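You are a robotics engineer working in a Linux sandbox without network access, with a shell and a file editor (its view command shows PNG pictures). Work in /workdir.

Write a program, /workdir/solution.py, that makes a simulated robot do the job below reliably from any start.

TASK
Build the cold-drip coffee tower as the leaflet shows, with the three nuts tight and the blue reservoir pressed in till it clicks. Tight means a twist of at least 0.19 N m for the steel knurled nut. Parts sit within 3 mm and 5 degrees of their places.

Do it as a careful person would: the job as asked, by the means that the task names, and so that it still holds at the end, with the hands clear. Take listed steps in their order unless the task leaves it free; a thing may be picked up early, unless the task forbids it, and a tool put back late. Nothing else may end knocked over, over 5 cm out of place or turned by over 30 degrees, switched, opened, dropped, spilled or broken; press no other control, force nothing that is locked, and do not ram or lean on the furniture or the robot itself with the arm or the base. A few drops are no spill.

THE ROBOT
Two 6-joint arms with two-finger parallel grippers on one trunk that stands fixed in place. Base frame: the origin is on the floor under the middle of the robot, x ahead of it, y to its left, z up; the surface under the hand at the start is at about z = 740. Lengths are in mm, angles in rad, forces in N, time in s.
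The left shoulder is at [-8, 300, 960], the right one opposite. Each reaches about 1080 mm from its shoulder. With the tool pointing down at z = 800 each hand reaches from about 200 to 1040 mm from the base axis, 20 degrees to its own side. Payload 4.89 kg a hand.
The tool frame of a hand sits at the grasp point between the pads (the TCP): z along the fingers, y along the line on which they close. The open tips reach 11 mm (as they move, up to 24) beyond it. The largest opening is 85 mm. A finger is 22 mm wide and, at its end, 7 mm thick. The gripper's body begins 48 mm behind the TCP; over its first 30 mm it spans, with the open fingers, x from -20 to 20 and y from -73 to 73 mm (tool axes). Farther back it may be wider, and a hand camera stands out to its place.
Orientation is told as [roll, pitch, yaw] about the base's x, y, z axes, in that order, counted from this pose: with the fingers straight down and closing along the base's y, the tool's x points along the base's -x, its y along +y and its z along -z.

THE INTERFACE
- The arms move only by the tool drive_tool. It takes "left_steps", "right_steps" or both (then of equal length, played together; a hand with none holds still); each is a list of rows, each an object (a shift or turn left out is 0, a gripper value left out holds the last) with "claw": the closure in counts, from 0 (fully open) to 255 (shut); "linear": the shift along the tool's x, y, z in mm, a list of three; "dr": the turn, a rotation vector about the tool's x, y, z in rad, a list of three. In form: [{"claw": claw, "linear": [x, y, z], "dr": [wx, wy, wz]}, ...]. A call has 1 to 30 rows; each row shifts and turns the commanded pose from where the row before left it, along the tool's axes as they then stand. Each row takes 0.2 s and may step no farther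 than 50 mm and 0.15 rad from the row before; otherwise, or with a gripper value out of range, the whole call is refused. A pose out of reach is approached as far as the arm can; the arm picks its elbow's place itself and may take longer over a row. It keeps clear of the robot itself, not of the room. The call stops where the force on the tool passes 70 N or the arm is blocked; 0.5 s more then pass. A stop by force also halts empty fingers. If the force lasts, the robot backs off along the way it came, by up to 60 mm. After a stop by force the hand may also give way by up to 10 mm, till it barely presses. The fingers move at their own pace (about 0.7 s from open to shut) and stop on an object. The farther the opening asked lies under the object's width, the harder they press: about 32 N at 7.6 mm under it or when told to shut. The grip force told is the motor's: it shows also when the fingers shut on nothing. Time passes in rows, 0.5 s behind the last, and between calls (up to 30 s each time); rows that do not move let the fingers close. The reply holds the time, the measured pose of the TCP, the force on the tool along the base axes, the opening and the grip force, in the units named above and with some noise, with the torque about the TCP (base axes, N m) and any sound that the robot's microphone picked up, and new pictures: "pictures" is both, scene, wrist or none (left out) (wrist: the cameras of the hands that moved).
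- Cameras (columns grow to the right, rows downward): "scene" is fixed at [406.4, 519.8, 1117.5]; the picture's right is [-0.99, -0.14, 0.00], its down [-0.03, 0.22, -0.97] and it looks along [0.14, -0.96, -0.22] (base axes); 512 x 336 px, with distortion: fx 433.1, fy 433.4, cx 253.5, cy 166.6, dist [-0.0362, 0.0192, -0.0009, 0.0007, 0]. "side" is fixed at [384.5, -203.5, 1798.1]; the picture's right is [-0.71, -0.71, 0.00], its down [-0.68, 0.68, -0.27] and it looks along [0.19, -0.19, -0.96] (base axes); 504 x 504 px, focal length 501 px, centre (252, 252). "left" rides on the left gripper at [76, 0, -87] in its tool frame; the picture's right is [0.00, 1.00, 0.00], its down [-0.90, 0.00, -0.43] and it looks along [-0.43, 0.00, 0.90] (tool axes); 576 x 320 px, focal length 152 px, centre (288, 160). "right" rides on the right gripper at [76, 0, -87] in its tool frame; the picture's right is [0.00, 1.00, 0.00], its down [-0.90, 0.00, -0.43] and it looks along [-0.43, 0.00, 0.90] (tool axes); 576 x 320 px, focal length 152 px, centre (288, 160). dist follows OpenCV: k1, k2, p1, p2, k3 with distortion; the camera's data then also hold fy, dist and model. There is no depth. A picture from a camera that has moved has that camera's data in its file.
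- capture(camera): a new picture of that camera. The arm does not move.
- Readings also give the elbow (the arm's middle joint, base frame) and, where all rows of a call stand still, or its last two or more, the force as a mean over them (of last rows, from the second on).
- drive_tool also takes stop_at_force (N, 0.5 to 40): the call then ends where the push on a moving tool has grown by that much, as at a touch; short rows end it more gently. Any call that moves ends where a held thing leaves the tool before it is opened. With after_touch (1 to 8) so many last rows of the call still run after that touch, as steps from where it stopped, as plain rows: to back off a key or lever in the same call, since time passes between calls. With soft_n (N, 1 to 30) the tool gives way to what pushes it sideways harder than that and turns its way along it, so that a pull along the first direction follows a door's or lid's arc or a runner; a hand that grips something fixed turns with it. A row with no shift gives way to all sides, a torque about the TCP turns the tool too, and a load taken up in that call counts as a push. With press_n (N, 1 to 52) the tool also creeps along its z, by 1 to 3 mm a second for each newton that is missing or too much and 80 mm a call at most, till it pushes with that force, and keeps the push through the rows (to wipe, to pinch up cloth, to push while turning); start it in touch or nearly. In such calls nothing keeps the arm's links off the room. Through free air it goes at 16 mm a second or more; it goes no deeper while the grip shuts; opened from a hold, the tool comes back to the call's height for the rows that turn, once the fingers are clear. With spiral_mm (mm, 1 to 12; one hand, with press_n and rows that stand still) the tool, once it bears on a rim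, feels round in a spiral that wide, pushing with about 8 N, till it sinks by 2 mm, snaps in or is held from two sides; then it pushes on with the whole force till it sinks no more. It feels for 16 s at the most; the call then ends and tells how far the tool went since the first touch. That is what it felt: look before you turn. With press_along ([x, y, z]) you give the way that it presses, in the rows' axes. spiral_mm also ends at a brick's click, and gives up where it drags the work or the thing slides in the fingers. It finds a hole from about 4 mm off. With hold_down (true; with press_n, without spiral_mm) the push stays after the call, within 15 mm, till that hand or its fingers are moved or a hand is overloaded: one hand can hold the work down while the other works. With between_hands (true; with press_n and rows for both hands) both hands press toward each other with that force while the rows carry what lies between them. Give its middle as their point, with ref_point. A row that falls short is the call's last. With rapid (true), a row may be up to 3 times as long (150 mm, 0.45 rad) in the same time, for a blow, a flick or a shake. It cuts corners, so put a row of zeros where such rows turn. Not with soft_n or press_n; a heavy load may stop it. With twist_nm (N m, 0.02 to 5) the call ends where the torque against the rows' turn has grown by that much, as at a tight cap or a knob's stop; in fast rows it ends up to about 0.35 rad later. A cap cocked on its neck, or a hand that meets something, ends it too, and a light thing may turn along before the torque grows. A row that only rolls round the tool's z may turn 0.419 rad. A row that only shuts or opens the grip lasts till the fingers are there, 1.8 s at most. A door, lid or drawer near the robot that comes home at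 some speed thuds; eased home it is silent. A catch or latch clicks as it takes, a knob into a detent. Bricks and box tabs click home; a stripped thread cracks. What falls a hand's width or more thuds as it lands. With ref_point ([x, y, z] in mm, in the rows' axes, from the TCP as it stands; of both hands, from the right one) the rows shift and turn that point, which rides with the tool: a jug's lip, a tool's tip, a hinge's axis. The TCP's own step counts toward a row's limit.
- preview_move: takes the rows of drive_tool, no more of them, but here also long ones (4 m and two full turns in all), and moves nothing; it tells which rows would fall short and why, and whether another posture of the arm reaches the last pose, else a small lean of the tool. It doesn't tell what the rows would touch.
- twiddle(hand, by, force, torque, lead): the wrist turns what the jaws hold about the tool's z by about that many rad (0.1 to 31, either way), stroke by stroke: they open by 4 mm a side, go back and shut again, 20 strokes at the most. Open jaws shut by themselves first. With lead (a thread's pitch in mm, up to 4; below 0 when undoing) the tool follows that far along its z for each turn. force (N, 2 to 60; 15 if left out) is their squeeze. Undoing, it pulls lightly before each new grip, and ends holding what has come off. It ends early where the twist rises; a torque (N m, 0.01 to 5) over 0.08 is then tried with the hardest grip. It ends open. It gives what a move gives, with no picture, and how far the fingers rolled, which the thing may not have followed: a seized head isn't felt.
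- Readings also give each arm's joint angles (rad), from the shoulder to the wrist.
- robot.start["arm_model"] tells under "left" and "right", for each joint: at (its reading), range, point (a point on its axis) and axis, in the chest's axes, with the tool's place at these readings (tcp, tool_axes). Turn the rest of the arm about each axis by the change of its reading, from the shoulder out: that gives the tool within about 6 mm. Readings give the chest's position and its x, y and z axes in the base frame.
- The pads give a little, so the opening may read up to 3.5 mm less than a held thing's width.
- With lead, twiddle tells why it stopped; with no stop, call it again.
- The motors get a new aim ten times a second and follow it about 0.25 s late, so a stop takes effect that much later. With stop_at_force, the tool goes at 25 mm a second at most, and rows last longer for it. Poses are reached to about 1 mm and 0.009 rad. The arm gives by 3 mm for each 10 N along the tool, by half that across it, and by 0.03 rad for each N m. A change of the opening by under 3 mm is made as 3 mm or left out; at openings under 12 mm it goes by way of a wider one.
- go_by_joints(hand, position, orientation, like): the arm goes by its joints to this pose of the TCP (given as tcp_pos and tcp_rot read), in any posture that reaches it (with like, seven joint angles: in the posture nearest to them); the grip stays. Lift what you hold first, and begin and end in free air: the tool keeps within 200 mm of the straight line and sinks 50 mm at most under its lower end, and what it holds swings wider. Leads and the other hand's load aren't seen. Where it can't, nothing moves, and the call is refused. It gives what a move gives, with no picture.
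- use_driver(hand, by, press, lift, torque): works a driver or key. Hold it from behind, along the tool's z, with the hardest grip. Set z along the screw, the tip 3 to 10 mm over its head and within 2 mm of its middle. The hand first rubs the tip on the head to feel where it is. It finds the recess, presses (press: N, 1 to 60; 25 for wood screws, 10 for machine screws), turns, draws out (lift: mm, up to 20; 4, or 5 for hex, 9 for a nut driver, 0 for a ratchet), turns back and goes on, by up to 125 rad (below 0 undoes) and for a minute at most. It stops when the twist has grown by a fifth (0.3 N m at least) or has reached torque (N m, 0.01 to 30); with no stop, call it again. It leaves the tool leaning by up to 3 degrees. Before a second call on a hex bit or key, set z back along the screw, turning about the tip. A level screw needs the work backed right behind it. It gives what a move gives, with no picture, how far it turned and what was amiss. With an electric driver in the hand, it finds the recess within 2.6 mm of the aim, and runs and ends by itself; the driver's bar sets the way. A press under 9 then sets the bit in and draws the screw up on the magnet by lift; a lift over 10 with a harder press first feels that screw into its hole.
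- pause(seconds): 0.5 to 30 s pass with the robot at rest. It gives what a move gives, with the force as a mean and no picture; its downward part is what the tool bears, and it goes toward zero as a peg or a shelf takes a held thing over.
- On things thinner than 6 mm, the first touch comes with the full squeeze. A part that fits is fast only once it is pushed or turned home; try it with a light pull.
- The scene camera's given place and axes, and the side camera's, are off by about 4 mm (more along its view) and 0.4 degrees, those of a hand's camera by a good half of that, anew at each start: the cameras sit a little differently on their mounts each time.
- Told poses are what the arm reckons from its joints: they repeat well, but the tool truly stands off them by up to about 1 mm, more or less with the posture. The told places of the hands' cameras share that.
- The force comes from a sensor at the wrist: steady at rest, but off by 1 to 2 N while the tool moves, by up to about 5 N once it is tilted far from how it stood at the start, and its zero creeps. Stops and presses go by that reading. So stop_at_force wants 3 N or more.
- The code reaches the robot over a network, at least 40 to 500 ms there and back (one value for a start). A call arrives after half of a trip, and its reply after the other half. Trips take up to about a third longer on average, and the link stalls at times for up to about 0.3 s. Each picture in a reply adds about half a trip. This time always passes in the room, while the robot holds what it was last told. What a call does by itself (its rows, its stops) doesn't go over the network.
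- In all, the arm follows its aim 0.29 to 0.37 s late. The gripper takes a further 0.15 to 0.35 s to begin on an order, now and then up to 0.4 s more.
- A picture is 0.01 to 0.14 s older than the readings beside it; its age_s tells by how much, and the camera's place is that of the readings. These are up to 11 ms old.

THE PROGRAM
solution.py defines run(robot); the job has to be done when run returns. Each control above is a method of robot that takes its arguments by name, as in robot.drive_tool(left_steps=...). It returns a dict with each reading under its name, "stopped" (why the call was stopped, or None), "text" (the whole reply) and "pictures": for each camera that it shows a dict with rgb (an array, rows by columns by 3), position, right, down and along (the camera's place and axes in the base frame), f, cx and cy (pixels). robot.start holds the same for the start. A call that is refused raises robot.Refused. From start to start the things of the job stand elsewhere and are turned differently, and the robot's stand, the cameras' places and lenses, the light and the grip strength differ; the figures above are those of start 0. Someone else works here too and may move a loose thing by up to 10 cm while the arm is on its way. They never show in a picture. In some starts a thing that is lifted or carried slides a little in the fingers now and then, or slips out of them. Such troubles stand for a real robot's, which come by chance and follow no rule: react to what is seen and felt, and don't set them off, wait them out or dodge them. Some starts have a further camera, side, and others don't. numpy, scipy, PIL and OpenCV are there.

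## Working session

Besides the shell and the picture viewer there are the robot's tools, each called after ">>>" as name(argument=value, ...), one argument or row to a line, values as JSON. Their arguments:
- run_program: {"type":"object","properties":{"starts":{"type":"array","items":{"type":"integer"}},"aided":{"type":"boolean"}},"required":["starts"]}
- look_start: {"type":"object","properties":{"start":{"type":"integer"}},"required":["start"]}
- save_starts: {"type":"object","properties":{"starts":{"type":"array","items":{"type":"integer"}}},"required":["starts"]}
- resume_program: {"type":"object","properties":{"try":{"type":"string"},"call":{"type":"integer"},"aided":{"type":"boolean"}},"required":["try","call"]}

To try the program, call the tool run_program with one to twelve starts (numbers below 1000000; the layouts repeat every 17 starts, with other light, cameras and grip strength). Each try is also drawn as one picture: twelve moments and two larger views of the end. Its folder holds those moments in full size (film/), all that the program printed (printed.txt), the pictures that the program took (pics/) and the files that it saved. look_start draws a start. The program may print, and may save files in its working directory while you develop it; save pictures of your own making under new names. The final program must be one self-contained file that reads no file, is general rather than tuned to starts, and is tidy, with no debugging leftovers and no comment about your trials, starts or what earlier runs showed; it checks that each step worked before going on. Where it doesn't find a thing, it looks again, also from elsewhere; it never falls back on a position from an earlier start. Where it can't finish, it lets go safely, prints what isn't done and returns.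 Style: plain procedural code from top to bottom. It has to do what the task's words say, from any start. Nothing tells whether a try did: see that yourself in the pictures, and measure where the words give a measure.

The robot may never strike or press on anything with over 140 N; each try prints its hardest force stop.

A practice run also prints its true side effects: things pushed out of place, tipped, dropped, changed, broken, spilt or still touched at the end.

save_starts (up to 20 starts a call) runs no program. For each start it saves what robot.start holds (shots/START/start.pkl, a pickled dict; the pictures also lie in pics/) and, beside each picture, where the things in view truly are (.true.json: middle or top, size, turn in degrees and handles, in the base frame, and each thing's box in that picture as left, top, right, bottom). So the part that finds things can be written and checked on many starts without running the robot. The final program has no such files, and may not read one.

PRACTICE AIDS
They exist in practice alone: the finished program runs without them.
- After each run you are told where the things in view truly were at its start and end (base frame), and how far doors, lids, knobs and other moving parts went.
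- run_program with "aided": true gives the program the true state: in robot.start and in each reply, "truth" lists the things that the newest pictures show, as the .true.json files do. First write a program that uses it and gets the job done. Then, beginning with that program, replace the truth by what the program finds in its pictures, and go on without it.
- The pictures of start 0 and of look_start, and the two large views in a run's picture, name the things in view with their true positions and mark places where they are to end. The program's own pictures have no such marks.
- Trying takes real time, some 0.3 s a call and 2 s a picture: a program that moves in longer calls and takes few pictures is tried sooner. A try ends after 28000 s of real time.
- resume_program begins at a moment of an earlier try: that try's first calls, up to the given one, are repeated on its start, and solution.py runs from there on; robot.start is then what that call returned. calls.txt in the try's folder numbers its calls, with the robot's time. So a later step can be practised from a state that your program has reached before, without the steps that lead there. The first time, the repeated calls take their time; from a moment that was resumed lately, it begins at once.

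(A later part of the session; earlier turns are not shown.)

```bash
cd /workdir && cat src/35_find.py src/40_world.py
```

```text
# ---------------------------------------------------------------- finding things

# Brightness, redness and yellowness against the mat, as logarithms: their means, then the triangle of their spreads.
MATERIALS = {
    "mat": [-0.05, 0.0, 0.0, 0.19, -0.016, 0.010, -0.012, 0.004, 0.012],
    "pine": [0.0, 0.075, 0.042, 0.14, -0.018, 0.013, -0.013, 0.006, 0.011],
    "wall": [-0.31, 0.051, -0.012, 0.19, -0.007, 0.016, -0.011, 0.018, 0.019],
    "walnut": [-0.87, 0.242, 0.127, 0.20, -0.046, 0.043, -0.059, 0.031, 0.037],
    "sheen": [-0.50, 0.135, 0.005, 0.13, -0.028, 0.022, -0.024, 0.014, 0.016],
    "oak": [-0.65, 0.208, 0.310, 0.22, -0.014, 0.017, -0.035, 0.026, 0.032],
    "copper": [-1.15, 0.581, 0.637, 0.30, -0.100, 0.047, -0.207, 0.074, 0.083],
    "brass": [-1.00, 0.262, 1.005, 0.32, -0.065, 0.031, -0.271, 0.078, 0.195],
    "black": [-1.30, 0.020, -0.062, 0.28, -0.026, 0.026, -0.028, 0.021, 0.037],
    "blue": [-0.70, -0.290, -0.380, 0.17, 0.040, 0.060, 0.040, 0.040, 0.035],
    "glass": [-0.27, -0.069, -0.074, 0.13, 0.002, 0.027, 0.010, 0.020, 0.021],
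    "white": [0.06, -0.027, -0.068, 0.19, -0.015, 0.010, -0.012, 0.004, 0.013],
    "steel": [-0.35, 0.005, -0.057, 0.28, -0.034, 0.022, -0.045, 0.017, 0.023]}
MADE_OF = {"tower": "walnut", "bar": "oak", "rack": "oak", "reservoir": "blue", "spreader": "black", "dripper": "brass",
           "sleeve": "copper", "plate": "walnut", "cover": "walnut", "carafe": "glass", "cylinder": "glass",
           "filter": "white", "nut": "steel"}
FURNITURE = ("tower", "bar", "rack")
CELL, LEVELS = 4.0, 28
LEAST_MATCH = 0.5
# The bench, from where the base is set out: its front edge, the leaflet's foot, the wall and the next kit's near corner.
BENCH_FRONT, LEAFLET_FOOT, WALL, NEIGHBOUR = -350.0, 256.0, -400.0, (-85.0, 118.0)


def floor_grid(low, high, step):
    x, y = np.meshgrid(np.arange(low[0], high[0], step), np.arange(low[1], high[1], step), indexing="ij")
    return np.stack([x, y, 0 * x + TABLE], -1)


def mat_colour(views, low, high):
    points = floor_grid(low, high, 8).reshape(-1, 3)
    return np.median(np.concatenate([sample(view["rgb"], project(view, points))[in_sight(view, points, [])]
                                     for view in views]), 0)


def on_bench(home, points):
    """Which points on the table are within this kit's part of the bench."""
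    x, y, _ = np.moveaxis(points - home, -1, 0)
    return (x > BENCH_FRONT) & (x < LEAFLET_FOOT) & (y > WALL) & (y < np.where(x < NEIGHBOUR[0], 220, NEIGHBOUR[1]))


def tell_materials(view, mat, home=None):
    """Adds to the view how likely each pixel is to show each material; pale ones are told only against the bench."""
    red, green, blue = np.log((view["rgb"] + 4) / (mat + 4)).transpose(2, 0, 1)
    tint = np.stack([(red + green + blue) / 3, red - green, green - blue], -1)
    odds = {}
    for name, numbers in MATERIALS.items():
        spread = np.zeros((3, 3), np.float32)
        spread[np.tril_indices(3)] = numbers[3:]
        off = (tint - np.float32(numbers[:3])) @ np.linalg.inv(spread).T
        odds[name] = (1 + (off ** 2).sum(-1) / 5) ** -4 / np.linalg.det(spread)
    total = sum(odds.values()) + 1.5 * odds["mat"] + 0.05
    view["shows"] = {name: odds[name] / total for name in set(MADE_OF.values())}
    view["shows"]["steel"] += view["shows"]["white"]
    view["shows"]["walnut"] += odds["sheen"] / total
    if home is not None:
        pixels = np.stack(np.meshgrid(np.arange(tint.shape[1]), np.arange(tint.shape[0])), -1)
        rays = np.dstack([(pixels - view["middle"]) / view["f"], np.ones(tint.shape[:2])]) @ view["pose"][:3, :3].T
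        eye = view["pose"][:3, 3]
        bench = on_bench(home, eye + rays * (TABLE - eye[2]) / np.minimum(rays[..., 2:], -1e-3))
        for name in ("steel", "white", "glass"):
            view["shows"][name] *= bench


def body_points(kind):
    """Points spread through a kind of thing and through a skin of air round it."""
    corners = CREASES[kind][:, 0]
    points = np.random.default_rng(0).uniform(corners.min(0) - 10, corners.max(0) + 10, (40000, 3))
    points = points[points[:, 2] < (30 if kind == "tower" else 100)]
    depth = np.min([distance_to(solid, points) for solid in SOLIDS[kind]], 0)
    return points[depth < -1.5][:110], points[(depth > 4) & (depth < 9)][:110]


BODIES = {kind: body_points(kind) for kind in SOLIDS}


def lowest(kind, pose):
    return carry(pose, CREASES[kind][:, 0])[:, 2].min()


def resting_tilts(kind):
    """The tilts at which a kind of thing can rest on a flat top."""
    if kind not in STEPS:
        return [0.0]
    profile = np.array([[side * radius, z] for radius, *ends in STEPS[kind] for z in ends for side in (-1, 1)], float)
    faces = ConvexHull(profile).equations
    tilts = np.unique(np.round(np.arccos(-faces[:, 1]), 3))
    return tilts[:2] if kind == "sleeve" else tilts


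def resting_poses(kind):
    """The ways that a kind of thing can rest, with its middle over the origin."""
    period = 1 if kind in STEPS else 180 if kind in ("bar", "rack") else 120
    for tilt in list(resting_tilts(kind)) + ([1.05, 2.05] if kind in ("reservoir", "cylinder", "carafe") else []):
        for yaw in range(0, 360, 20) if np.sin(tilt) > 0.01 else range(0, period, 10):
            pose = spun(frame(), yaw) @ frame(axes=turn([0, tilt, 0]))
            middle = middle_of(kind, pose)
            yield shifted(pose, [-middle[0], -middle[1], -lowest(kind, pose)])


def perches(kind):
    """Heights over the table at which its lowest point may be: on the table, on a plate or the rack, in or on the bar."""
    if kind in FURNITURE:
        return [0]
    return {"reservoir": [0, 12, 14, 26], "dripper": [0, 4, 12, 26]}.get(kind, [0, 12, 26])


def material_volume(views, material, floor):
    """For each cell over the floor grid, how much the views that show it agree on this material."""
    cells = (floor[None] + CELL * (np.arange(LEVELS) + 0.5)[:, None, None, None] * UP).astype(np.float32)
    votes, voters = 0, 0
    for view in views:
        if "cells" not in view:
            view["cells"] = project(view, cells).astype(np.float32).reshape(-1, floor.shape[1], 2)
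        free = view["free"].astype(np.float32)
        votes = votes + cv2.remap(view["shows"][material] * free, view["cells"], None, cv2.INTER_LINEAR)
        voters = voters + cv2.remap(free, view["cells"], None, cv2.INTER_LINEAR)
    return (votes / np.maximum(voters, 2)).reshape(cells.shape[:3])


def guesses(kind, volume, floor, allowed, count):
    """The resting poses that best fill the volume with the thing and leave its skin of air empty."""
    margin, (rows, columns) = 36, allowed.shape
    padded = np.pad(volume, ((0, 12), (margin, margin), (margin, margin)))
    found = []
    for pose in resting_poses(kind):
        for perch in {height // 12 * 12 for height in perches(kind)}:
            fill = np.zeros(allowed.shape, np.float32)
            for points, weight in zip(BODIES[kind], (1.0, -0.8)):
                points = carry(pose, points) + perch * UP
                cells = np.floor(points[points[:, 2] > 0] / CELL + [0.5, 0.5, 0]).astype(int) + [margin, margin, 0]
                fill += weight / len(cells) * sum(padded[z, x:x + rows, y:y + columns] for x, y, z in cells)
            for _ in range(count + 1):
                x, y = np.unravel_index(np.argmax(fill * allowed), fill.shape)
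                guess = shifted(pose, floor[x, y] + perch * UP)
                found.append((fill[x, y] + likeliness(kind, guess), guess))
                fill[max(x - 6, 0):x + 7, max(y - 6, 0):y + 7] = 0
    spots = []
    for fill, pose in sorted(found, key=lambda guess: -guess[0]):
        middle = middle_of(kind, pose)
        spot = next((spot for spot in spots if np.linalg.norm((spot["middle"] - middle)[:2]) < 24), None)
        if spot is None and len(spots) < count + 2 and (len(spots) < count or fill > 0.4 * spots[count - 1]["fill"]):
            spots.append({"middle": middle, "fill": fill, "poses": [pose]})
        elif spot and fill > 0.75 * spot["fill"] and len(spot["poses"]) < (24 if count == 1 and spot is spots[0] else 8):
            spot["poses"].append(pose)
    return [pose for spot in spots for pose in spot["poses"]]


def middle_of(kind, pose):
    return carry(pose, BODIES[kind][0].mean(0) * UP)


def likeliness(kind, pose):
    """What speaks for a pose beforehand: things mostly stand the right way up, and seldom on their heads."""
    return 0.1 if pose[2, 2] > 0.999 else -0.1 if pose[2, 2] < -0.9 and kind in STEPS else 0.0


def differs(kind, one, other):
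    """How far, in mm, a thing has to move between two poses, leaving out turns that make no difference."""
    if kind in STEPS:
        ends = np.outer([0, STEPS[kind][-1][2]], UP)
        rim = STEPS[kind][-1][0] * np.linalg.norm(one[:3, 2] - other[:3, 2])
        return max(np.linalg.norm(carry(one, ends) - carry(other, ends), axis=1).max(), rim)
    corners = CREASES[kind][::7, 0]
    turns = (0, 180) if kind in ("bar", "rack") else (0, 120, 240)
    return min(np.linalg.norm(carry(one, corners) - carry(spun(other, angle), corners), axis=1).max() for angle in turns)


def colour_match(views, kind, pose, screens):
    """How much more the thing's material shows inside its outline than just outside it."""
    inside, outside = [[0]], [[0]]
    for view in views:
        eye, shows = view["pose"][:3, 3], view["shows"][MADE_OF[kind]]
        points, _, ways = outline(kind, pose, eye)
        beside, off = on_silhouette(kind, pose, eye, points, ways)
        for values, spots in ((inside, carry(pose, BODIES[kind][0])), (outside, beside[off])):
            values.append(sample(shows, project(view, spots[in_sight(view, spots, screens)])))
    inside, outside = np.concatenate(inside), np.concatenate(outside)
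    return inside.sum() / (len(inside) + 10) - outside.mean()


def at_rest(kind, pose):
    """The pose set exactly on the face and the perch that it nearly rests on; None if it is propped up."""
    tilt = np.arccos(np.clip(pose[2, 2], -1, 1))
    nearest = min(resting_tilts(kind), key=lambda resting: abs(resting - tilt))
    middle = middle_of(kind, pose)
    change = turn((nearest - tilt) * unit(np.cross(UP, pose[:3, 2])))
    level = frame(middle + change @ (pose[:3, 3] - middle), change @ pose[:3, :3])
    drop = min((lowest(kind, level) - TABLE - perch for perch in perches(kind)), key=abs)
    return shifted(level, -drop * UP) if abs(nearest - tilt) < 0.1 and abs(drop) < 3.5 else None


def best_views(views, kind, pose):
    body = carry(pose, BODIES[kind][0])
    worth = [in_sight(view, body, []).mean() / np.linalg.norm(view["pose"][:3, 3] - body[0]) for view in views]
    return [views[index] for index in np.argsort(worth)[:-7:-1]]


def locate(views, kind, guess, screens):
    """Fits a thing near the guess, at rest if that will do; gives its pose and how well it matches the pictures."""
    views, rest, fits = best_views(views, kind, guess), at_rest(kind, guess), []
    if rest is not None:
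        fits.append(fit(views, kind, rest, SLIDING, screens))
    if kind not in FURNITURE:
        pose, score = fit(views, kind, guess, TUMBLING, screens)
        rest = at_rest(kind, pose)
        if rest is None:
            doubt = 0.25 if abs(pose[2, 2]) > 0.98 else 0.06
            fits.append((pose, score - doubt - 0.05 * max(TABLE - 2 - lowest(kind, pose), 0)))
        elif not fits or differs(kind, rest, fits[0][0]) > 1.5:
            fits.append(fit(views, kind, rest, SLIDING, screens, (3, 2)))
    rated = [(pose, score + 0.5 * (colour_match(views, kind, pose, screens) + likeliness(kind, pose))) for pose, score in fits]
    return max(rated, key=lambda result: result[1])


def sharpened(views, kind, rough_poses, screens):
    """The guesses after a rough fit by material, without doubles."""
    poses = []
    for pose in rough_poses:
        standing = kind not in STEPS or abs(pose[2, 2]) > 0.999
        if MADE_OF[kind] not in ("steel", "white", "glass") or not standing:
            pose = fit(best_views(views, kind, pose)[:4], kind, pose, SLIDING if standing else TUMBLING, screens,
                       (9, 9, 6, 4), MADE_OF[kind])[0]
        if all(differs(kind, pose, other) > 5 for other in poses):
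            poses.append(pose)
    return poses


def overlap(kind, pose, solids):
    """The share of a thing that would lie inside these solids."""
    body = BODIES[kind][0]
    body = carry(pose, body[body[:, 2] > SPIGOTS.get(kind, 0)])
    return np.mean(np.min([distance_to(solid, body) for solid in solids] + [np.ones(len(body))], 0) < 0)


def blot_out(views, thing):
    """Marks a thing's pixels as explained; those of a flat one still count for whatever may stand on it."""
    kind = thing["kind"]
    for view in views:
        covered = np.zeros_like(view["free"])
        for solid in solids_at(kind, thing["pose"]):
            section = ring(12) if solid["round"] else np.array([[1, 1, 0], [1, -1, 0], [-1, -1, 0], [-1, 1, 0]])
            corners = np.concatenate([section - UP, section + UP]) * (solid["half"] + 1.5)
            pixels = project(view, carry(solid["pose"], corners))
            if pixels.max() < 5000:
                cv2.fillConvexPoly(covered, cv2.convexHull(np.round(pixels).astype(np.int32)), 1)
        if kind in FURNITURE or kind == "plate":
            for material in {MADE_OF[kind], "walnut"} | ({"steel"} if kind != "plate" else set()):
                view["shows"][material] = view["shows"][material] * (1 - covered)
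        else:
            view["free"] = view["free"] * (1 - covered)


def solids_for(things):
    return [solid for thing in things for solid in solids_at(thing["kind"], thing["pose"])]


def in_holders(kind, things):
    """The poses in which the rack or the bar would hold a kind of thing."""
    holder, places, height = ("rack", RACK_PEGS, 12) if kind == "sleeve" else ("bar", BAR_HOLES, 26 - SPIGOTS.get(kind, 0))
    return [shifted(thing["pose"] @ place, height * UP) for thing in things for place in places
            if thing["kind"] == holder and (kind == "sleeve" or kind in SPIGOTS)]


def search(views, wanted, floor, allowed, known, hints=()):
    """Finds the wanted kinds, one thing after the other, where nothing that is known explains the pictures."""
    views = [dict(view, free=view["open"], shows=dict(view["shows"])) for view in views]
    found = []
    for thing in known:
        blot_out(views, thing)
    for kind in (kind for kind in MADE_OF if kind in wanted):
        count, screens = wanted.count(kind), solids_for(known + found)
        volume = material_volume(views, MADE_OF[kind], floor)
        poses = sharpened(views, kind, guesses(kind, volume, floor, allowed, count), screens)
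        poses += in_holders(kind, known + found) + [hint["pose"] for hint in hints if hint["kind"] == kind]
        fits = [locate(views, kind, pose, screens) for pose in poses]
        for pose, score in sorted(fits, key=lambda result: -result[1]):
            if count and score > LEAST_MATCH and overlap(kind, pose, solids_for(known + found)) < 0.05:
                found.append({"kind": kind, "pose": pose, "score": score})
                found[-1]["all"] = fits  # dev
                blot_out(views, found[-1])
                count -= 1
    return found


# ---------------------------------------------------------------- what stands where

SAFE_HEIGHT = TABLE + 112
ROBOT_BODY = [block(frame([0, 0, 400]), (180, 600, 400)), block(frame([0, 0, 950]), (190, 250, 200))]


def built(job):
    """The base and what has been fitted to it, in that order."""
    return [thing for thing in job["things"] if thing.get("placed")]


def loose_things(job):
    return [thing for thing in job["things"] if not thing.get("placed") and thing is not job["held"]]


def missing(job):
    kinds = list(KIT)
    for thing in job["things"][1:]:
        kinds.remove(thing["kind"])
    return kinds


def forget(job, things):
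    job["things"] = [thing for thing in job["things"] if not any(thing is other for other in things)]


def bench_top(foot):
    return block(frame(foot + [150, 0, -100]), (510, 900, 100))


def room_solids(foot):
    """The walls, the leaflet, the next kit and the robot's body."""
    leaflet = frame(foot + [LEAFLET_FOOT, -170, 0], turn([0, 0.465, 0])) @ frame([22, 0, 155])
    return ROBOT_BODY + [block(frame(foot + [0, WALL - 100, 260]), (2000, 100, 1000)),
                         block(frame(foot + [500, 0, 260]), (100, 2000, 1000)), block(leaflet, (22, 215, 160)),
                         block(frame(foot + [NEIGHBOUR[0] + 260, NEIGHBOUR[1] + 300, 0]), (260, 300, 170))]


def surroundings(job, without):
    """The solids round a thing: those that are known exactly, and those that need more room."""
    firm, loose = [bench_top(job["home"])], room_solids(job["home"])
    for thing in job["things"]:
        if thing is not without and thing.get("placed") and thing["kind"] == "cylinder":
            firm.append(drum(thing["pose"], *STEPS["cylinder"][1], bore=MOUTHS["cylinder"][0][0] + 2))
        elif thing is not without:
            (firm if thing.get("placed") or thing["kind"] in ("plate", "bar") else loose).extend(solids_for([thing]))
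    return firm, loose


def solids_of(job):
    """What is kept clear of on the way: the room, the tower, and all the space that loose things may fill."""
    return room_solids(job["home"]) + [bench_top(job["home"] + (SAFE_HEIGHT - 14 - TABLE) * UP)] + solids_for(built(job))


def screens_of(job, without):
    return solids_for([thing for thing in job["things"] if thing is not without])


def skin_points(kind):
    if kind not in STEPS:
        return CREASES[kind][::2, 0]
    return np.concatenate([radius * ring(radius, 9) + z * UP for radius, low, high in STEPS[kind]
                           for z in np.linspace(low, high, int((high - low) / 12) + 2)])


def loaded_balls(opening, kind=None, pose_in_tool=None):
    """Balls that cover the hand and what it holds."""
    if kind is None:
        return hand_balls(round(opening))
    points = carry(pose_in_tool, skin_points(kind))
    return np.concatenate([hand_balls(round(opening)), np.c_[points, np.ones(len(points))]])


def carried_balls(job):
    held = job["held"]
    return loaded_balls(min(gap(job), 85), *([held["kind"], held["in_tool"]] if held else []))


def rise_to_safety(tool, balls):
    """How far the tool has to rise till all of it is above the loose things."""
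    return max(SAFE_HEIGHT - (carry(tool, balls[:, :3])[:, 2] - balls[:, 3]).min(), 0)
```

```bash
cd /workdir && cat src/45_look.py src/50_plan.py
```

```text
# ---------------------------------------------------------------- looking

# Where the tool goes to see the whole bench: its place from the tower's foot, its yaw and its lean.
SURVEY = [(150, -185, 180, 0, -6), (70, -185, 160, 0, 0), (-20, -185, 160, 0, 0), (-110, -185, 160, 0, 0),
          (-180, -200, 150, 0, -22), (-180, -20, 150, 0, -22), (-140, 60, 160, 0, 0), (-20, 0, 290, 0, 0), (120, -20, 290, 0, 0)]
BENCH_SPOTS = [(-240, -320), (-40, -320), (160, -320), (-240, -130), (160, -130), (-200, 70), (160, 50), (-40, -140)]


def tower_pose(job):
    return job["things"][0]["pose"]


def snap(job):
    return job["robot"].capture(camera="right")["pictures"]["right"]


def view_of(job, picture, opening):
    view = make_view(picture, job["mount"], opening)
    tell_materials(view, job["mat"], job.get("home"))
    return view


def look(job):
    return view_of(job, snap(job), gap(job))


def find_tower(job):
    """Finds the base from high above, and gives the pictures taken for it."""
    pictures = []
    move(job, shifted(here(job), max(1080 - here(job)[2, 3], 0) * UP))
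    for y in (-330, -180):
        for x in (480, 620, 760):
            move(job, frame([x, y, 1080], tool_axes(0, 0)), rest=2)
            pictures.append(snap(job))
        job["mount"] = find_mount(pictures)
        job["mat"] = mat_colour([make_view(picture, job["mount"], 85) for picture in pictures], (450, -560), (780, -250))
        floor = floor_grid((380, -480), (920, y + 330), CELL)
        found = search([view_of(job, picture, 85) for picture in pictures], ["tower"], floor, np.ones(floor.shape[:2]), [])
        if found and (found[0]["score"] > 0.75 or y > -330):
            job.update(things=[dict(found[0], placed=True)], home=found[0]["pose"][:3, 3])
            return pictures
    raise Trouble("the base with its rods is not in sight")


def survey_pictures(job):
    pictures = []
    set_opening(job, 85)
    for x, y, z, yaw, lean in SURVEY:
        for higher in (0, 60, 140):
            goal = frame(job["home"] + [x, y, z + higher], tool_axes(yaw, lean))
            if clearance(goal, hand_balls(85), solids_of(job))[0] > 12:
                travel(job, goal, rest=2)
                pictures.append(snap(job))
                break
    return pictures


def search_area(job, views, low, high, doubted):
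    """Seeks the doubted things, and those that are missing, between two corners on the table."""
    forget(job, doubted)
    floor = floor_grid(low, high, CELL)
    allowed = on_bench(job["home"], floor)
    job["things"] += search(views, missing(job), floor, allowed, job["things"], doubted)
    note("search", describe(job), missing(job))  # dev


def search_bench(job, views):
    foot = job["home"][:2]
    search_area(job, views, foot + [BENCH_FRONT, WALL], foot + [LEAFLET_FOOT + 20, 220], loose_things(job))


def first_survey(job):
    """Learns the camera's mount, the light and the tower's exact place, and finds the parts."""
    pictures = find_tower(job)
    pictures += survey_pictures(job)
    job["mount"] = find_mount(pictures)
    foot = job["home"][:2]
    job["mat"] = mat_colour([make_view(picture, job["mount"], 85) for picture in pictures], foot + [-300, -370], foot + [240, 85])
    views = [view_of(job, picture, 85) for picture in pictures]
    job["things"][0]["pose"] = fit(views, "tower", tower_pose(job), SLIDING, (), (5, 3, 2, 2))[0]
    search_bench(job, views)


def viewpoints(job, target, count):
    """Poses of the tool that show a point from close by and from different sides."""
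    poses, rays, screens = [], [], solids_for(built(job))
    balls = carried_balls(job)
    for axes in (tool_axes(yaw, lean) for yaw in range(-150, 151, 30) for lean in (-20, 15, 40)):
        eye_height = rise_to_safety(frame(-axes @ CAMERA[:3, 3], axes), balls) + 2
        for across, down in ((0, -0.25), (-0.7, -0.2), (0.7, -0.2), (0, -0.6)):
            ray = unit(axes @ CAMERA[:3, :3] @ [across, down, 1])
            for farther in (0, 70) if ray[2] < -0.4 else ():
                distance = max((target[2] - eye_height) / ray[2], 120) + farther
                poses.append(frame(target - distance * ray - axes @ CAMERA[:3, 3], axes))
                rays.append(distance * ray)
    poses, rays = np.array(poses), np.array(rays)
    hidden = np.min([first_hit(solid, target, target - rays, 8) for solid in screens], 0) < 1
    worth = np.where(clearance(poses, balls, solids_of(job), 14) > 12.5, 1.0, 0) * np.where(hidden, 50, 130) \
        / np.linalg.norm(rays, axis=1)
    joints, last, chosen, novelty = np.nan_to_num(joints_for(poses)), joints_for(here(job))[0], [], np.ones(len(poses))
    for _ in range(count):
        index = np.argmax(worth * novelty / (1 + 0.12 * np.abs(joints - np.nan_to_num(last)).max(1)))
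        if worth[index] > 0:
            chosen.append(poses[index])
        novelty, last = np.minimum(novelty, np.linalg.norm(unit(rays) - unit(rays[index]), axis=1)), joints[index]
    return chosen


def look_around(job, target, count):
    if not job["held"]:
        set_opening(job, 85)
    views = []
    for pose in viewpoints(job, target, count):
        travel(job, pose, rest=2)
        views.append(look(job))
    return views


def search_near(job, spot, count=4):
    """Takes a close look round a spot, and seeks anew all that was thought to be there."""
    spot = np.array([spot[0], spot[1], TABLE + 25])
    views = look_around(job, spot, count)
    doubted = [thing for thing in loose_things(job) if thing["kind"] not in FURNITURE
               and np.linalg.norm((middle_of(thing["kind"], thing["pose"]) - spot)[:2]) < 70]
    known = len(job["things"]) - len(doubted)
    search_area(job, views, spot[:2] - 140, spot[:2] + 140, doubted)
    for thing in job["things"][known:]:
        thing["inspected"] = np.linalg.norm((middle_of(thing["kind"], thing["pose"]) - spot)[:2]) < 70


def find_missing(job, kinds):
    """Looks over the bench, and then into each part of it, till no thing of these kinds is missing."""
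    if set(kinds) & set(missing(job)):
        search_bench(job, [view_of(job, picture, 85) for picture in survey_pictures(job)])
    for spot in BENCH_SPOTS:
        if set(kinds) & set(missing(job)):
            search_near(job, job["home"][:2] + spot, 3)


def fit_tower(job, views, shift, angle, reaches):
    """The motion that lays all that is built on the pictures, and how well it does."""
    base, *parts = built(job)
    held = solids_at(job["held"]["kind"], here(job) @ job["held"]["in_tool"]) if job["held"] else []
    pose, score = fit(views, "tower", base["pose"], np.diag([shift, shift, 0.7, 0.003, 0.003, angle]), held, reaches,
                      company=[thing for thing in parts if thing["kind"] in ("plate", "sleeve")])
    note(f"  tower {score:.2f}", np.round(pose[:3, 3] - base["pose"][:3, 3], 1), np.round(turn_vector(pose[:3, :3] @ base["pose"][:3, :3].T), 3))  # dev
    return pose @ np.linalg.inv(base["pose"]), score


def shift_tower(job, motion):
    """Lets all that is built follow a motion, as far as that runs along the table."""
    old = tower_pose(job)
    middle = carry(motion @ old, 100 * UP)
    new = frame([*middle[:2], TABLE], turn(turn_vector(motion[:3, :3]) * UP) @ old[:3, :3])
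    for thing in built(job):
        thing["pose"] = new @ np.linalg.inv(old) @ thing["pose"]


def measure_tower(job):
    """Looks at the tower from three sides to learn exactly how it stands, since its base can slide."""
    views = look_around(job, carry(tower_pose(job), 130 * UP), 3)
    motion, score = fit_tower(job, views, 4.0, 0.05, (6, 4, 2, 2))
    if score < 0.5:
        floor = floor_grid(tower_pose(job)[:2, 3] - 130, tower_pose(job)[:2, 3] + 130, CELL)
        for found in search(views, ["tower"], floor, np.ones(floor.shape[:2]), []):
            pose = min(same_poses("tower", found["pose"]), key=lambda pose: apart(pose, tower_pose(job))[1])
            shift_tower(job, pose @ np.linalg.inv(tower_pose(job)))
        motion, score = fit_tower(job, views, 4.0, 0.05, (6, 4, 2, 2))
    if score < 0.4:
        raise Trouble("the tower cannot be made out")
    shift_tower(job, motion)
    return views


# ---------------------------------------------------------------- choosing grips

HANDLES = {"carafe": [0], "sleeve": [0], "cylinder": [1], "filter": [2, 0], "spreader": [1], "nut": [1], "dripper": [2],
           "reservoir": [1], "cover": [2, 1]}
LEANS = [sign * lean for lean in (0, 15, 30, 38, 46, 56, 70, 90, 110, 130, 150, 180) for sign in (1, -1)][1:-1]
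WIDER_TO_TAKE, WIDER_TO_LET_GO = 13.0, 6.0
LEAST_ROOM, AMPLE_ROOM = 5.0, 10.0


def pinch_faces(kind):
    """Where the pads can pinch a kind of thing: the width there, the points that they may touch, the tool's yaws."""
    if kind == "plate":
        x, z = np.meshgrid(np.arange(30, 56.5, 1.0), np.arange(0, 12.5, 1.0))
        return [(28.0, np.c_[x.ravel(), 0 * x.ravel(), z.ravel()], (0, 180), [[x, 0, z] for x in (44, 50) for z in (8, 10, 12, 14)])]
    return [(2 * radius, np.outer(np.arange(low, high + 0.1, 0.5), UP), (0,),
             np.outer(np.linspace(high - 3.5, low + 5, int(np.ceil((high - low - 8.5) / 13)) + 1), UP))
            for radius, low, high in (STEPS[kind][index] for index in HANDLES[kind])]


@lru_cache(maxsize=None)
def grips_for(kind):
    """The ways to hold a kind of thing, as tool poses in its own frame, the best first."""
    grips = []
    for number, (width, face, yaws, spots) in enumerate(pinch_faces(kind)):
        tip, balls = finger_tip(width), hand_balls(round(width + 4))
        on_pad = [(0, 5.5), (0, 9), (0, 15)] + [(side, 15) for side in (-6, 6) if kind == "carafe"]
        for axes, lean in ((tool_axes(yaw, lean), lean) for yaw in yaws for lean in LEANS):
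            tools = []
            for spot, (side, depth) in ((spot, place) for spot in spots for place in on_pad):
                tool = frame(spot - axes @ [side, 0, tip - depth], axes)
                local = carry(np.linalg.inv(tool), face)
                touched = local[(np.abs(local[:, 0]) < 10) & (local[:, 2] < tip - 1) & (local[:, 2] > tip - 36)]
                room = min((distance_to(solid, carry(tool, balls[:, :3])) - balls[:, 3]).min() for solid in SOLIDS[kind])
                if len(touched) > 8 and room > 1.2 and all(apart(tool, other)[0] > 1.5 for other in tools):
                    tools.append(tool)
                    length = np.linalg.norm(np.ptp(touched, axis=0))
                    cost = 0.025 * abs(lean) + 0.15 * max(20 - length, 0) + 0.12 * abs(depth - 15) + 0.015 * spot[2] \
                        + 0.1 * abs(side) + 2 * number
                    grips.append({"tool": tool, "width": width, "lean": lean, "cost": cost})
    return sorted(grips, key=lambda grip: grip["cost"])


def same_poses(kind, pose):
    """The poses in which a thing looks the same as in this one."""
    poses = [spun(pose, angle) for angle in range(0, 360, 15 if kind in STEPS else 120)]
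    if kind == "sleeve" and pose[2, 2] < 0.9:
        poses += [pose @ frame([0, 0, STEPS[kind][0][2]], POINTING_DOWN) for pose in poses]
    return np.array(poses)


def room_for(tools, opening, world):
    balls = hand_balls(round(min(opening, 85)))
    return np.minimum(clearance(tools, balls, world[0], AMPLE_ROOM - 3.5) + 3.5, clearance(tools, balls, world[1], AMPLE_ROOM))


def way_out(tool, back, rise):
    """Poses from the tool's pose on: first back along the fingers, then straight up."""
    drawn_back = shifted(tool, -back * tool[:3, 2])
    return [tool] + line(tool, drawn_back, 8)[:int(back)] + line(drawn_back, shifted(drawn_back, rise * UP), 10)


def best_hold(kind, pose, grip, wider, world, least_rise=0.0):
    """The best pose of the tool for this grip on a thing, with a clear way to it from above; None if there is none."""
    poses = same_poses(kind, pose)
    tools, width = poses @ grip["tool"], grip["width"]
    joints = joints_for(tools)
    strain = 0.25 * np.abs(joints[:, 5]) + 0.6 * np.abs(joints[:, 4] - 1.5) + 4 * np.maximum(np.abs(joints[:, 5]) - 2.6, 0)
    rooms = np.where(tools[:, 2, 2] < 0.3, room_for(tools, width + wider, world), -99)
    open_hand, best = hand_balls(round(min(width + wider, 85))), None
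    for index in np.argsort(np.nan_to_num(strain, nan=99) - rooms)[:5]:
        if rooms[index] < LEAST_ROOM or (best and best["worth"] >= rooms[index] - strain[index]):
            break
        tool = tools[index]
        rise = max(rise_to_safety(tool, loaded_balls(width, kind, np.linalg.inv(grip["tool"]))), least_rise)
        for back in (0, 30):
            way = way_out(tool, back, rise)
            if clearance(way, open_hand, solids_at(kind, pose)).min() > 1.0:
                closed = room_for(way_out(tool, 0, rise), width, world).min()
                room = min(room_for(way, width + wider, world).min(), closed)
                if room >= LEAST_ROOM and (not best or room - strain[index] > best["worth"]):
                    best = {"pose": poses[index], "back": back, "rise": rise, "room": room, "worth": room - strain[index]}
                break
    return best


def plan_move(kind, take, put):
    """The best grip that works at both ends of a move. Each end gives the hold for a grip, or None."""
    best = None
    for grip in grips_for(kind):
        if best and grip["cost"] > best["grip"]["cost"] + 0.5 * (2 * AMPLE_ROOM - best["take"]["room"] - best["put"]["room"]):
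            break
        end = put(grip)
        start = end and (not best or end["worth"] + AMPLE_ROOM - grip["cost"] > best["worth"]) and take(grip)
        if start and (not best or start["worth"] + end["worth"] - grip["cost"] > best["worth"]):
            best = {"grip": grip, "take": start, "put": end, "worth": start["worth"] + end["worth"] - grip["cost"]}
    return best


def holds_at(kind, pose, wider, world, least_rise=0.0):
    """A function that gives the best hold of each grip on a thing at this pose, and remembers it."""
    known = {}

    def hold(grip):
        if id(grip) not in known:
            tilt = np.degrees(np.arccos(np.clip(pose[2, 2], -1, 1)))
            hopeless = kind != "sleeve" and abs(abs(grip["lean"]) - tilt) > 100
            known[id(grip)] = None if hopeless else best_hold(kind, pose, grip, wider, world, least_rise)
        return known[id(grip)]
    return hold
```

```bash
cd /workdir && cat src/60_act.py src/70_run.py
```

```text
# ---------------------------------------------------------------- taking and putting

def feel_to(job, goal, step, limit):
    """Moves toward the goal till the tool meets something; tells whether it did."""
    stopped = drive(job, rows_through(here(job), line(here(job), goal, step)), stop_at_force=limit)
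    note("  feel", np.round(here(job)[:3, 3] - goal[:3, 3], 1), force(job), stopped[:14]) if stopped else None  # dev
    check_grip(job)
    return bool(stopped)


def check_grip(job):
    held = job["held"]
    if held and not -5.0 < gap(job) - held["grip"]["width"] < 2.5:
        raise Trouble(f"the {held['kind']} is not between the fingers")


def confirm(job, thing, views):
    """Checks that a thing is where it was thought to be, and gives the small motion by which it is not."""
    kind, pose, screens = thing["kind"], thing["pose"], screens_of(job, thing)
    resting = at_rest(kind, pose) is not None
    freedom = np.diag([4.0, 4.0, 0.7, 0, 0, 0.08] if resting else [2.0, 2.0, 2.0, 0.04, 0.04, 0.04])
    better, score = fit(views, kind, pose, freedom, screens)
    match = colour_match(views, kind, better, screens)
    note(f"  confirm {score:.2f} {match:.2f}", np.round(better[:3, 3] - pose[:3, 3], 1))  # dev
    if score + 0.5 * match < LEAST_MATCH or differs(kind, pose, better) > 7:
        raise Trouble(f"the {kind} is not where it was")
    return better @ np.linalg.inv(pose)


def pinched(kind, in_tool):
    """A thing's pose in the tool once the pads have centred it and turned it flat against themselves."""
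    if kind in STEPS:
        middle, axis = middle_of(kind, in_tool), unit(in_tool[:3, 2] * [1, 0, 1])
    else:
        middle, axis = carry(in_tool, [45, 0, 6]), unit(in_tool[:3, 2] * [1, 0, 1])
    side = np.array([0, np.sign(in_tool[1, 1]), 0])
    axes = np.stack([np.cross(side, axis), side, axis], 1)
    return frame(middle * [1, 0, 1] - axes @ carry(np.linalg.inv(in_tool), middle), axes)


def pick_up(job, thing, grip, hold):
    kind = thing["kind"]
    tool = hold["pose"] @ grip["tool"]
    outside = shifted(tool, -hold["back"] * tool[:3, 2])
    set_opening(job, min(grip["width"] + WIDER_TO_TAKE, 85))
    travel(job, shifted(outside, hold["rise"] * UP), rest=2)
    motion = confirm(job, thing, [look(job)])
    lower = shifted(motion @ outside, (25 if hold["back"] else 45) * UP)
    if feel_to(job, lower, 5, 6):
        raise Trouble(f"something is in the way to the {kind}")
    motion = confirm(job, thing, [look(job)])
    thing["pose"] = motion @ thing["pose"]
    if any(feel_to(job, motion @ goal, 4, 5) for goal in [outside] * bool(hold["back"]) + [tool]):
        raise Trouble(f"the fingers met something at the {kind}")
    settle(job, motion @ tool)
    before = here(job)
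    drive(job, [{"claw": 255}])
    thing.update(grip=grip, in_tool=pinched(kind, np.linalg.inv(before) @ motion @ hold["pose"]))
    job["held"] = thing
    note(f"  grip gap {gap(job):.1f} of {grip['width']}", force(job), np.round(here(job)[:3, 3] - before[:3, 3], 1))  # dev
    check_grip(job)
    if feel_to(job, shifted(here(job), 10 * UP), 2.5, 15):
        raise Trouble(f"the {kind} does not come free")
    move(job, shifted(before, (hold["rise"] + 1) * UP), 14, rest=2)
    see_in_hand(job, look(job), 1.0)


def see_in_hand(job, view, doubt=0.4):
    """Corrects how the held thing sits between the fingers, where it may have slid."""
    check_grip(job)
    held, tool = job["held"], here(job)
    kind, pose, (x, y, z) = held["kind"], tool @ held["in_tool"], tool[:3, :3].T
    pads, screens = carry(tool, [0, 0, finger_tip(gap(job)) - 8]), screens_of(job, held)

    def fitted(guess, shift, angle, reaches):
        lever = pads - middle_of(kind, guess)
        freedom = [np.r_[way, 0, 0, 0] for way in (shift * x, 0.15 * y, shift * z)] \
            + [np.r_[np.cross(lever, axis), axis] for axis in (angle * y, 0.002 * x, 0.002 * z)]
        result, score = fit([view], kind, guess, np.array(freedom), screens, reaches)
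        return result, score + 0.5 * colour_match([view], kind, result, screens)

    steady, score = fitted(pose, 0.6 * doubt, (0.015 if kind == "sleeve" else 0.005) * doubt, (3, 2, 2))
    ways = [-UP] + [sign * pose[:3, 2] for sign in (-1, 1) if pose[2, 2] < 0.9]
    guesses = [shifted(pose, length * unit(way - y * (way @ y))) for way in ways for length in (0, 4, 8, 13, 19)] \
        + [frame(pads, turn(angle * y)) @ shifted(pose, -pads) for angle in (-0.3, -0.12, 0.12, 0.3)]
    slid, slid_score = max((fitted(guess, 1.5, 0.03, (5, 3, 2)) for guess in guesses), key=lambda result: result[1])
    note(f"  in hand {score:.2f} {slid_score:.2f}", np.round(steady[:3, 3] - pose[:3, 3], 1), *([np.round(slid[:3, 3] - pose[:3, 3], 1), np.round(turn_vector(slid[:3, :3] @ pose[:3, :3].T) @ y, 3)] * int(slid_score > score + 0.06)))  # dev
    held["in_tool"] = np.linalg.inv(tool) @ (slid if slid_score > score + 0.12 else steady)


def upright_at(job, seat):
    """The pose of the tool that brings the held thing to its seat with the least turn."""
    held = job["held"]
    pose = here(job) @ held["in_tool"]
    axes = axes_along(pose[:3, 2]).T @ pose[:3, :3] if held["kind"] in STEPS else seat[:3, :3]
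    return frame(seat[:3, 3], axes) @ np.linalg.inv(held["in_tool"])


def receiver_of(job, step):
    return [thing for thing in built(job) if thing["kind"] == step["onto"]][-1]


def seat_of(job, step):
    place = receiver_of(job, step)["pose"] @ (frame() if step["rod"] is None else ARMS[step["rod"]])
    return frame([*place[:2, 3], TABLE + step["height"]], tower_pose(job)[:3, :3])


def seen_seat(job, step, view):
    """The seat where this view shows it, which makes up for what the arm is off by in this posture."""
    motion, score = fit_tower(job, [view], 1.2, 0.005, (4, 3, 2))
    seat, receiver = seat_of(job, step), receiver_of(job, step)
    mouth = carry(seat, step["entry"] * UP)
    shift = carry(motion, mouth) - mouth
    if score < 0.4 or np.linalg.norm(shift) > 3.5:
        return None
    if receiver["kind"] != "tower":
        job["held"]["pose"] = here(job) @ job["held"]["in_tool"]
        guess = motion @ receiver["pose"]
        pose, score = fit([view], receiver["kind"], guess, np.diag([0.6, 0.6, 0.3, 0, 0, 0])[:3], screens_of(job, receiver), (3, 2))
        note(f"  receiver {score:.2f}", np.round(pose[:3, 3] - guess[:3, 3], 1))  # dev
        shift += pose[:3, 3] - guess[:3, 3]
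    return shifted(seat, shift)


def rise_clear(job):
    """Goes straight up till the fingers are free to open and shut, above everything near."""
    balls = carried_balls(job) if job["held"] else np.concatenate([hand_balls(85), hand_balls(40), hand_balls(0)])
    column = [shifted(here(job), height * UP) for height in range(0, 300, 10)]
    rooms = clearance(column, balls, solids_of(job))
    if rooms.max() > 0:
        move(job, column[np.argmax(rooms >= min(12, rooms.max()))], 12)


def let_go(job, wider, back=0):
    held = job["held"]
    held["pose"] = here(job) @ held["in_tool"]
    job["held"] = None
    set_opening(job, held["grip"]["width"] + wider)
    if back:
        move(job, shifted(here(job), -back * here(job)[:3, 2]), 6)
    feel_to(job, shifted(here(job), 20 * UP), 4, 10)


def enter(job, step, seat):
    """Lowers the held thing past the rim that takes it, trying round about if it lands on the rim."""
    entry, sink = step["entry"], min(step["entry"] / 2, 4.0)
    for radius, angle in [(0, 0)] + [(1.2, a) for a in range(0, 360, 60)] + [(2.3, a) for a in range(15, 360, 36)]:
        aim = upright_at(job, shifted(seat, radius * np.array([np.cos(np.radians(angle)), np.sin(np.radians(angle)), 0])))
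        for height in (6, 3):
            move(job, shifted(aim, (entry + height) * UP), 3)
        touched = feel_to(job, shifted(aim, (entry - sink - 1) * UP), 0.8, 3)
        if not touched or here(job)[2, 3] - aim[2, 3] < entry - sink:
            note("  entered", radius, angle, np.round(here(job)[:2, 3] - aim[:2, 3], 1))  # dev
            return aim
        move(job, shifted(aim, (entry + 9) * UP), 5, rest=1)
        see_in_hand(job, look(job), 0.2)
    raise Trouble(f"the {job['held']['kind']} finds no way in")


def hover(job, step, hold):
    """Brings the held thing just over its seat, and gives that seat as it is seen from there."""
    held = job["held"]
    for _ in range(2):
        turned = np.linalg.inv(hold["seat"]) @ hold["pose"]
        seat = seat_of(job, step)
        travel(job, shifted(seat @ turned @ held["grip"]["tool"], hold["rise"] * UP), rest=2)
        for height in [hold["rise"]] * int(hold["rise"] > step["entry"] + 40) + [step["entry"] + 10]:
            move(job, shifted(upright_at(job, seat @ turned), height * UP), 12, rest=2)
            view = look(job)
            see_in_hand(job, view)
            seat = seen_seat(job, step, view)
            if seat is None:
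                break
        else:
            return seat @ turned
        rise_clear(job)
        measure_tower(job)
    raise Trouble("the tower is not seen where it should be")


def insert(job, step, hold):
    """Carries the held thing to its seat on the tower and lowers it till it rests there."""
    held, seat = job["held"], hover(job, step, hold)
    tool = upright_at(job, seat) if step["kind"] == "nut" else enter(job, step, seat)
    if step["entry"] > 12 and feel_to(job, shifted(tool, 5 * UP), 5, 8):
        note("  STUCK")  # dev
    feel_to(job, shifted(tool, -6 * UP), 1.0, 3.5)
    note(f"  seat {(here(job) @ held['in_tool'])[2, 3] - seat[2, 3]:.1f}", np.round((here(job) @ held['in_tool'])[:3, 3] - tower_pose(job)[:3, 3], 1))  # dev


def check_seated(job, thing):
    view = look(job)
    motion, score = fit_tower(job, [view], 1.5, 0.01, (4, 3, 2))
    guess = motion @ thing["pose"]
    pose, score = fit([view], thing["kind"], guess, np.diag([1.0, 1.0, 1.0, 0.02, 0.02, 0.005]), screens_of(job, thing), (4, 3, 2))
    note(f"  seated {score:.2f} {colour_match([view], thing['kind'], pose, screens_of(job, thing)):.2f}", np.round(pose[:3, 3] - guess[:3, 3], 1), true_offset(job, thing))  # dev


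def screw_down(job):
    for _ in range(4):
        job["reply"] = job["robot"].twiddle(hand="right", by=31, force=15, torque=0.3, lead=1.25)
        note("  twiddle", np.round(here(job)[:3, 3], 1), job["reply"]["stopped"], extra(job))  # dev
        if job["reply"]["stopped"] or "tight" in job["reply"]["text"] or "rose" in job["reply"]["text"]:
            break


def press_home(job):
    down = here(job)[:3, :3].T @ -UP
    drive(job, [{}] * 10, press_n=32, press_along=down.tolist())
    note("  press", np.round(here(job)[:3, 3], 1), job["reply"]["stopped"], extra(job))  # dev


# ---------------------------------------------------------------- the job

def step_for(kind, onto, height, entry, rod=None):
    """A part, the kind of thing that takes it, its height over the table, and how far above that it enters."""
    return {"kind": kind, "onto": onto, "height": height, "entry": entry, "rod": rod}


LEAFLET = [step_for("carafe", "tower", 14, 8)] \
    + [step_for("sleeve", "tower", 22, ROD_TOP - 22, rod) for rod in range(3)] \
    + [step_for("plate", "tower", 106, ROD_TOP - 106), step_for("cylinder", "plate", 104, 14),
       step_for("filter", "cylinder", 121, 45), step_for("spreader", "cylinder", 160, 6)] \
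    + [step_for("sleeve", "tower", 118, ROD_TOP - 118, rod) for rod in range(3)] \
    + [step_for("plate", "tower", 202, ROD_TOP - 202)] \
    + [step_for("nut", "tower", ROD_TOP - 2, 2, rod) for rod in range(3)] \
    + [step_for("dripper", "plate", 192, 13), step_for("reservoir", "dripper", 222, 12), step_for("cover", "reservoir", 294, 6)]


def free_spots(job, thing):
    """Places on the bench with the most room round them, and well away from the wall."""
    spots = floor_grid(job["home"][:2] + [BENCH_FRONT + 70, WALL + 120], job["home"][:2] + [LEAFLET_FOOT - 60, 170], 15)
    spots = spots[on_bench(job["home"], spots)]
    firm, loose = surroundings(job, thing)
    room = np.min([distance_to(solid, spots + 10 * UP) for solid in firm[1:] + loose], 0)
    worth = np.minimum(room, 110) - 0.5 * np.maximum(job["home"][1] + WALL + 240 - spots[:, 1], 0) \
        - 0.5 * np.maximum(430 - spots[:, 0], 0) - 1000 * (room < (80 if thing["kind"] == "plate" else 50))
    chosen = []
    for index in np.argsort(-worth):
        if worth[index] > -500 and len(chosen) < 4 and all(np.linalg.norm(spots[index] - spot) > 70 for spot in chosen):
            chosen.append(spots[index])
    return chosen


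def parking_poses(job, thing, lying):
    """Steady poses for a thing on free parts of the bench."""
    kind = thing["kind"]
    tilts = [tilt for tilt in resting_tilts(kind) if np.sin(tilt) > 0.8] if lying else [0.0] * (kind not in ("dripper", "reservoir"))
    for spot in free_spots(job, thing):
        for tilt in tilts:
            for yaw in range(0, 360, 45) if lying else range(0, 120 if kind == "plate" else 1, 30):
                pose = spun(frame(), yaw) @ frame(axes=turn([0, tilt, 0]))
                yield shifted(pose, spot - [*middle_of(kind, pose)[:2], lowest(kind, pose)])


def plan_parking(job, thing, take, onward):
    """A move to a free place from which the thing can go on; failing that, one that turns it toward upright."""
    kind, world = thing["kind"], surroundings(job, thing)
    for lying in (False, True):
        for pose in parking_poses(job, thing, lying):
            plan = plan_move(kind, take, holds_at(kind, pose, WIDER_TO_TAKE, world))
            if plan and (onward is None or plan_move(kind, holds_at(kind, pose, WIDER_TO_TAKE, world), onward)):
                return plan
    return plan_parking(job, thing, take, None) if onward else None


def set_down(job, hold):
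    held = job["held"]
    tool = hold["pose"] @ held["grip"]["tool"]
    travel(job, shifted(tool, hold["rise"] * UP), rest=2)
    check_grip(job)
    see_in_hand(job, look(job))
    tool = hold["pose"] @ np.linalg.inv(held["in_tool"])
    if not feel_to(job, shifted(tool, 6 * UP), 5, 5):
        feel_to(job, shifted(tool, -6 * UP), 1.0, 3.5)
    let_go(job, WIDER_TO_TAKE, hold["back"])
    rise_clear(job)
    held["pose"] = hold["pose"]


def things_on(job, thing):
    """The loose things that lie on this one or lean on it."""
    lifted = solids_at(thing["kind"], shifted(thing["pose"], 6 * UP))
    return [other for other in loose_things(job) if other is not thing and other["kind"] not in FURNITURE and thing["kind"] == "plate"
            and min(distance_to(solid, carry(other["pose"], skin_points(other["kind"]))).min() for solid in lifted) < 0]


def choose_move(job, step, put):
    """The next move toward a step: the thing to take, the plan for it, and whether it goes to its seat."""
    kind = step["kind"]
    if not any(thing["kind"] == kind for thing in loose_things(job)):
        find_missing(job, [kind])
    things = sorted((thing for thing in loose_things(job) if thing["kind"] == kind), key=lambda thing: -thing["score"])
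    if not things:
        raise Trouble(f"no {kind} is to be found")
    takes = [holds_at(kind, thing["pose"], WIDER_TO_TAKE, surroundings(job, thing)) for thing in things]
    best = None
    for thing, take in zip(things, takes):
        plan = not things_on(job, thing) and not (best and best[1]["worth"] > 11) and plan_move(kind, take, put)
        if plan and (not best or plan["worth"] > best[1]["worth"]):
            best = thing, plan, True
    if best:
        return best
    for thing, take in zip(things, takes):
        plan = not things_on(job, thing) and plan_parking(job, thing, take, put)
        if plan:
            return thing, plan, False
    for thing in things:
        for other in things_on(job, thing):
            plan = plan_parking(job, other, holds_at(other["kind"], other["pose"], WIDER_TO_TAKE, surroundings(job, other)), None)
            if plan:
                return other, plan, False
    raise Trouble(f"no grip on a {kind} is free")


def recover(job):
    """Brings the hand up out of trouble, and puts down what it still holds."""
    held = job["held"]
    if held and not -5.0 < gap(job) - held["grip"]["width"] < 2.5:
        job["held"] = None
        set_opening(job, held["grip"]["width"] + WIDER_TO_LET_GO)
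    rise_clear(job)
    if job["held"]:
        kind, grip, world = held["kind"], held["grip"], surroundings(job, held)
        holds = (best_hold(kind, pose, grip, WIDER_TO_TAKE, world) for lying in (False, True) for pose in parking_poses(job, held, lying))
        set_down(job, next(hold for hold in holds if hold))


def do_step(job, step):
    kind = step["kind"]
    if kind == "plate":
        measure_tower(job)
    wider = 4.0 if kind == "filter" else WIDER_TO_LET_GO
    for _ in range(8):
        thing = None
        try:
            seat = seat_of(job, step)
            holds = holds_at(kind, seat, wider, surroundings(job, None), 230 if kind == "carafe" else step["entry"] + 22)
            thing, plan, final = choose_move(job, step, lambda grip: None if kind == "nut" and grip["lean"] else holds(grip))
            if not thing.get("inspected") and (thing["score"] < 0.7 or thing["pose"][2, 2] < 0.999):
                search_near(job, middle_of(thing["kind"], thing["pose"]))
                continue
            note(thing["kind"], "final" if final else "park", plan["grip"]["lean"], f"{plan['take']['room']:.0f}/{plan['put']['room']:.0f}", np.round(thing["pose"][:3, 3]), f"t={job['reply']['time']:.0f}")  # dev
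            pick_up(job, thing, plan["grip"], plan["take"])
            if not final:
                set_down(job, plan["put"])
                continue
            insert(job, step, dict(plan["put"], seat=seat))
            if kind == "nut":
                screw_down(job)
            if kind == "reservoir":
                press_home(job)
            let_go(job, wider)
            forget(job, [thing])
            thing.update(placed=True, pose=shifted(seat_of(job, step), (214 - step["height"]) * UP * (kind == "nut")))
            job["things"].append(thing)
            rise_clear(job)
            set_opening(job, 85)
            check_seated(job, thing)
            return
        except Trouble as trouble:
            print(f"{kind}: {trouble}")
            dev_trouble(job)  # dev
            recover(job)
            if thing:
                search_near(job, middle_of(thing["kind"], thing["pose"]))
    raise Trouble(f"the {kind} could not be fitted")


def move_left_hand_aside(robot):
    start = tool_pose(robot.start, "left")
    raised = frame([*start[:2, 3], max(start[2, 3], 1100)], start[:3, :3])
    rows = rows_through(start, line(start, raised, 45) + line(raised, frame([450, 250, 1300], start[:3, :3]), 45))
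    for first in range(0, len(rows), 30):
        robot.drive_tool(left_steps=rows[first:first + 30])


def run(robot):
    job = {"robot": robot, "reply": robot.start, "things": [], "held": None}
    move_left_hand_aside(robot)
    first_survey(job)
    find_missing(job, KIT)
    for step in LEAFLET:
        do_step(job, step)
```

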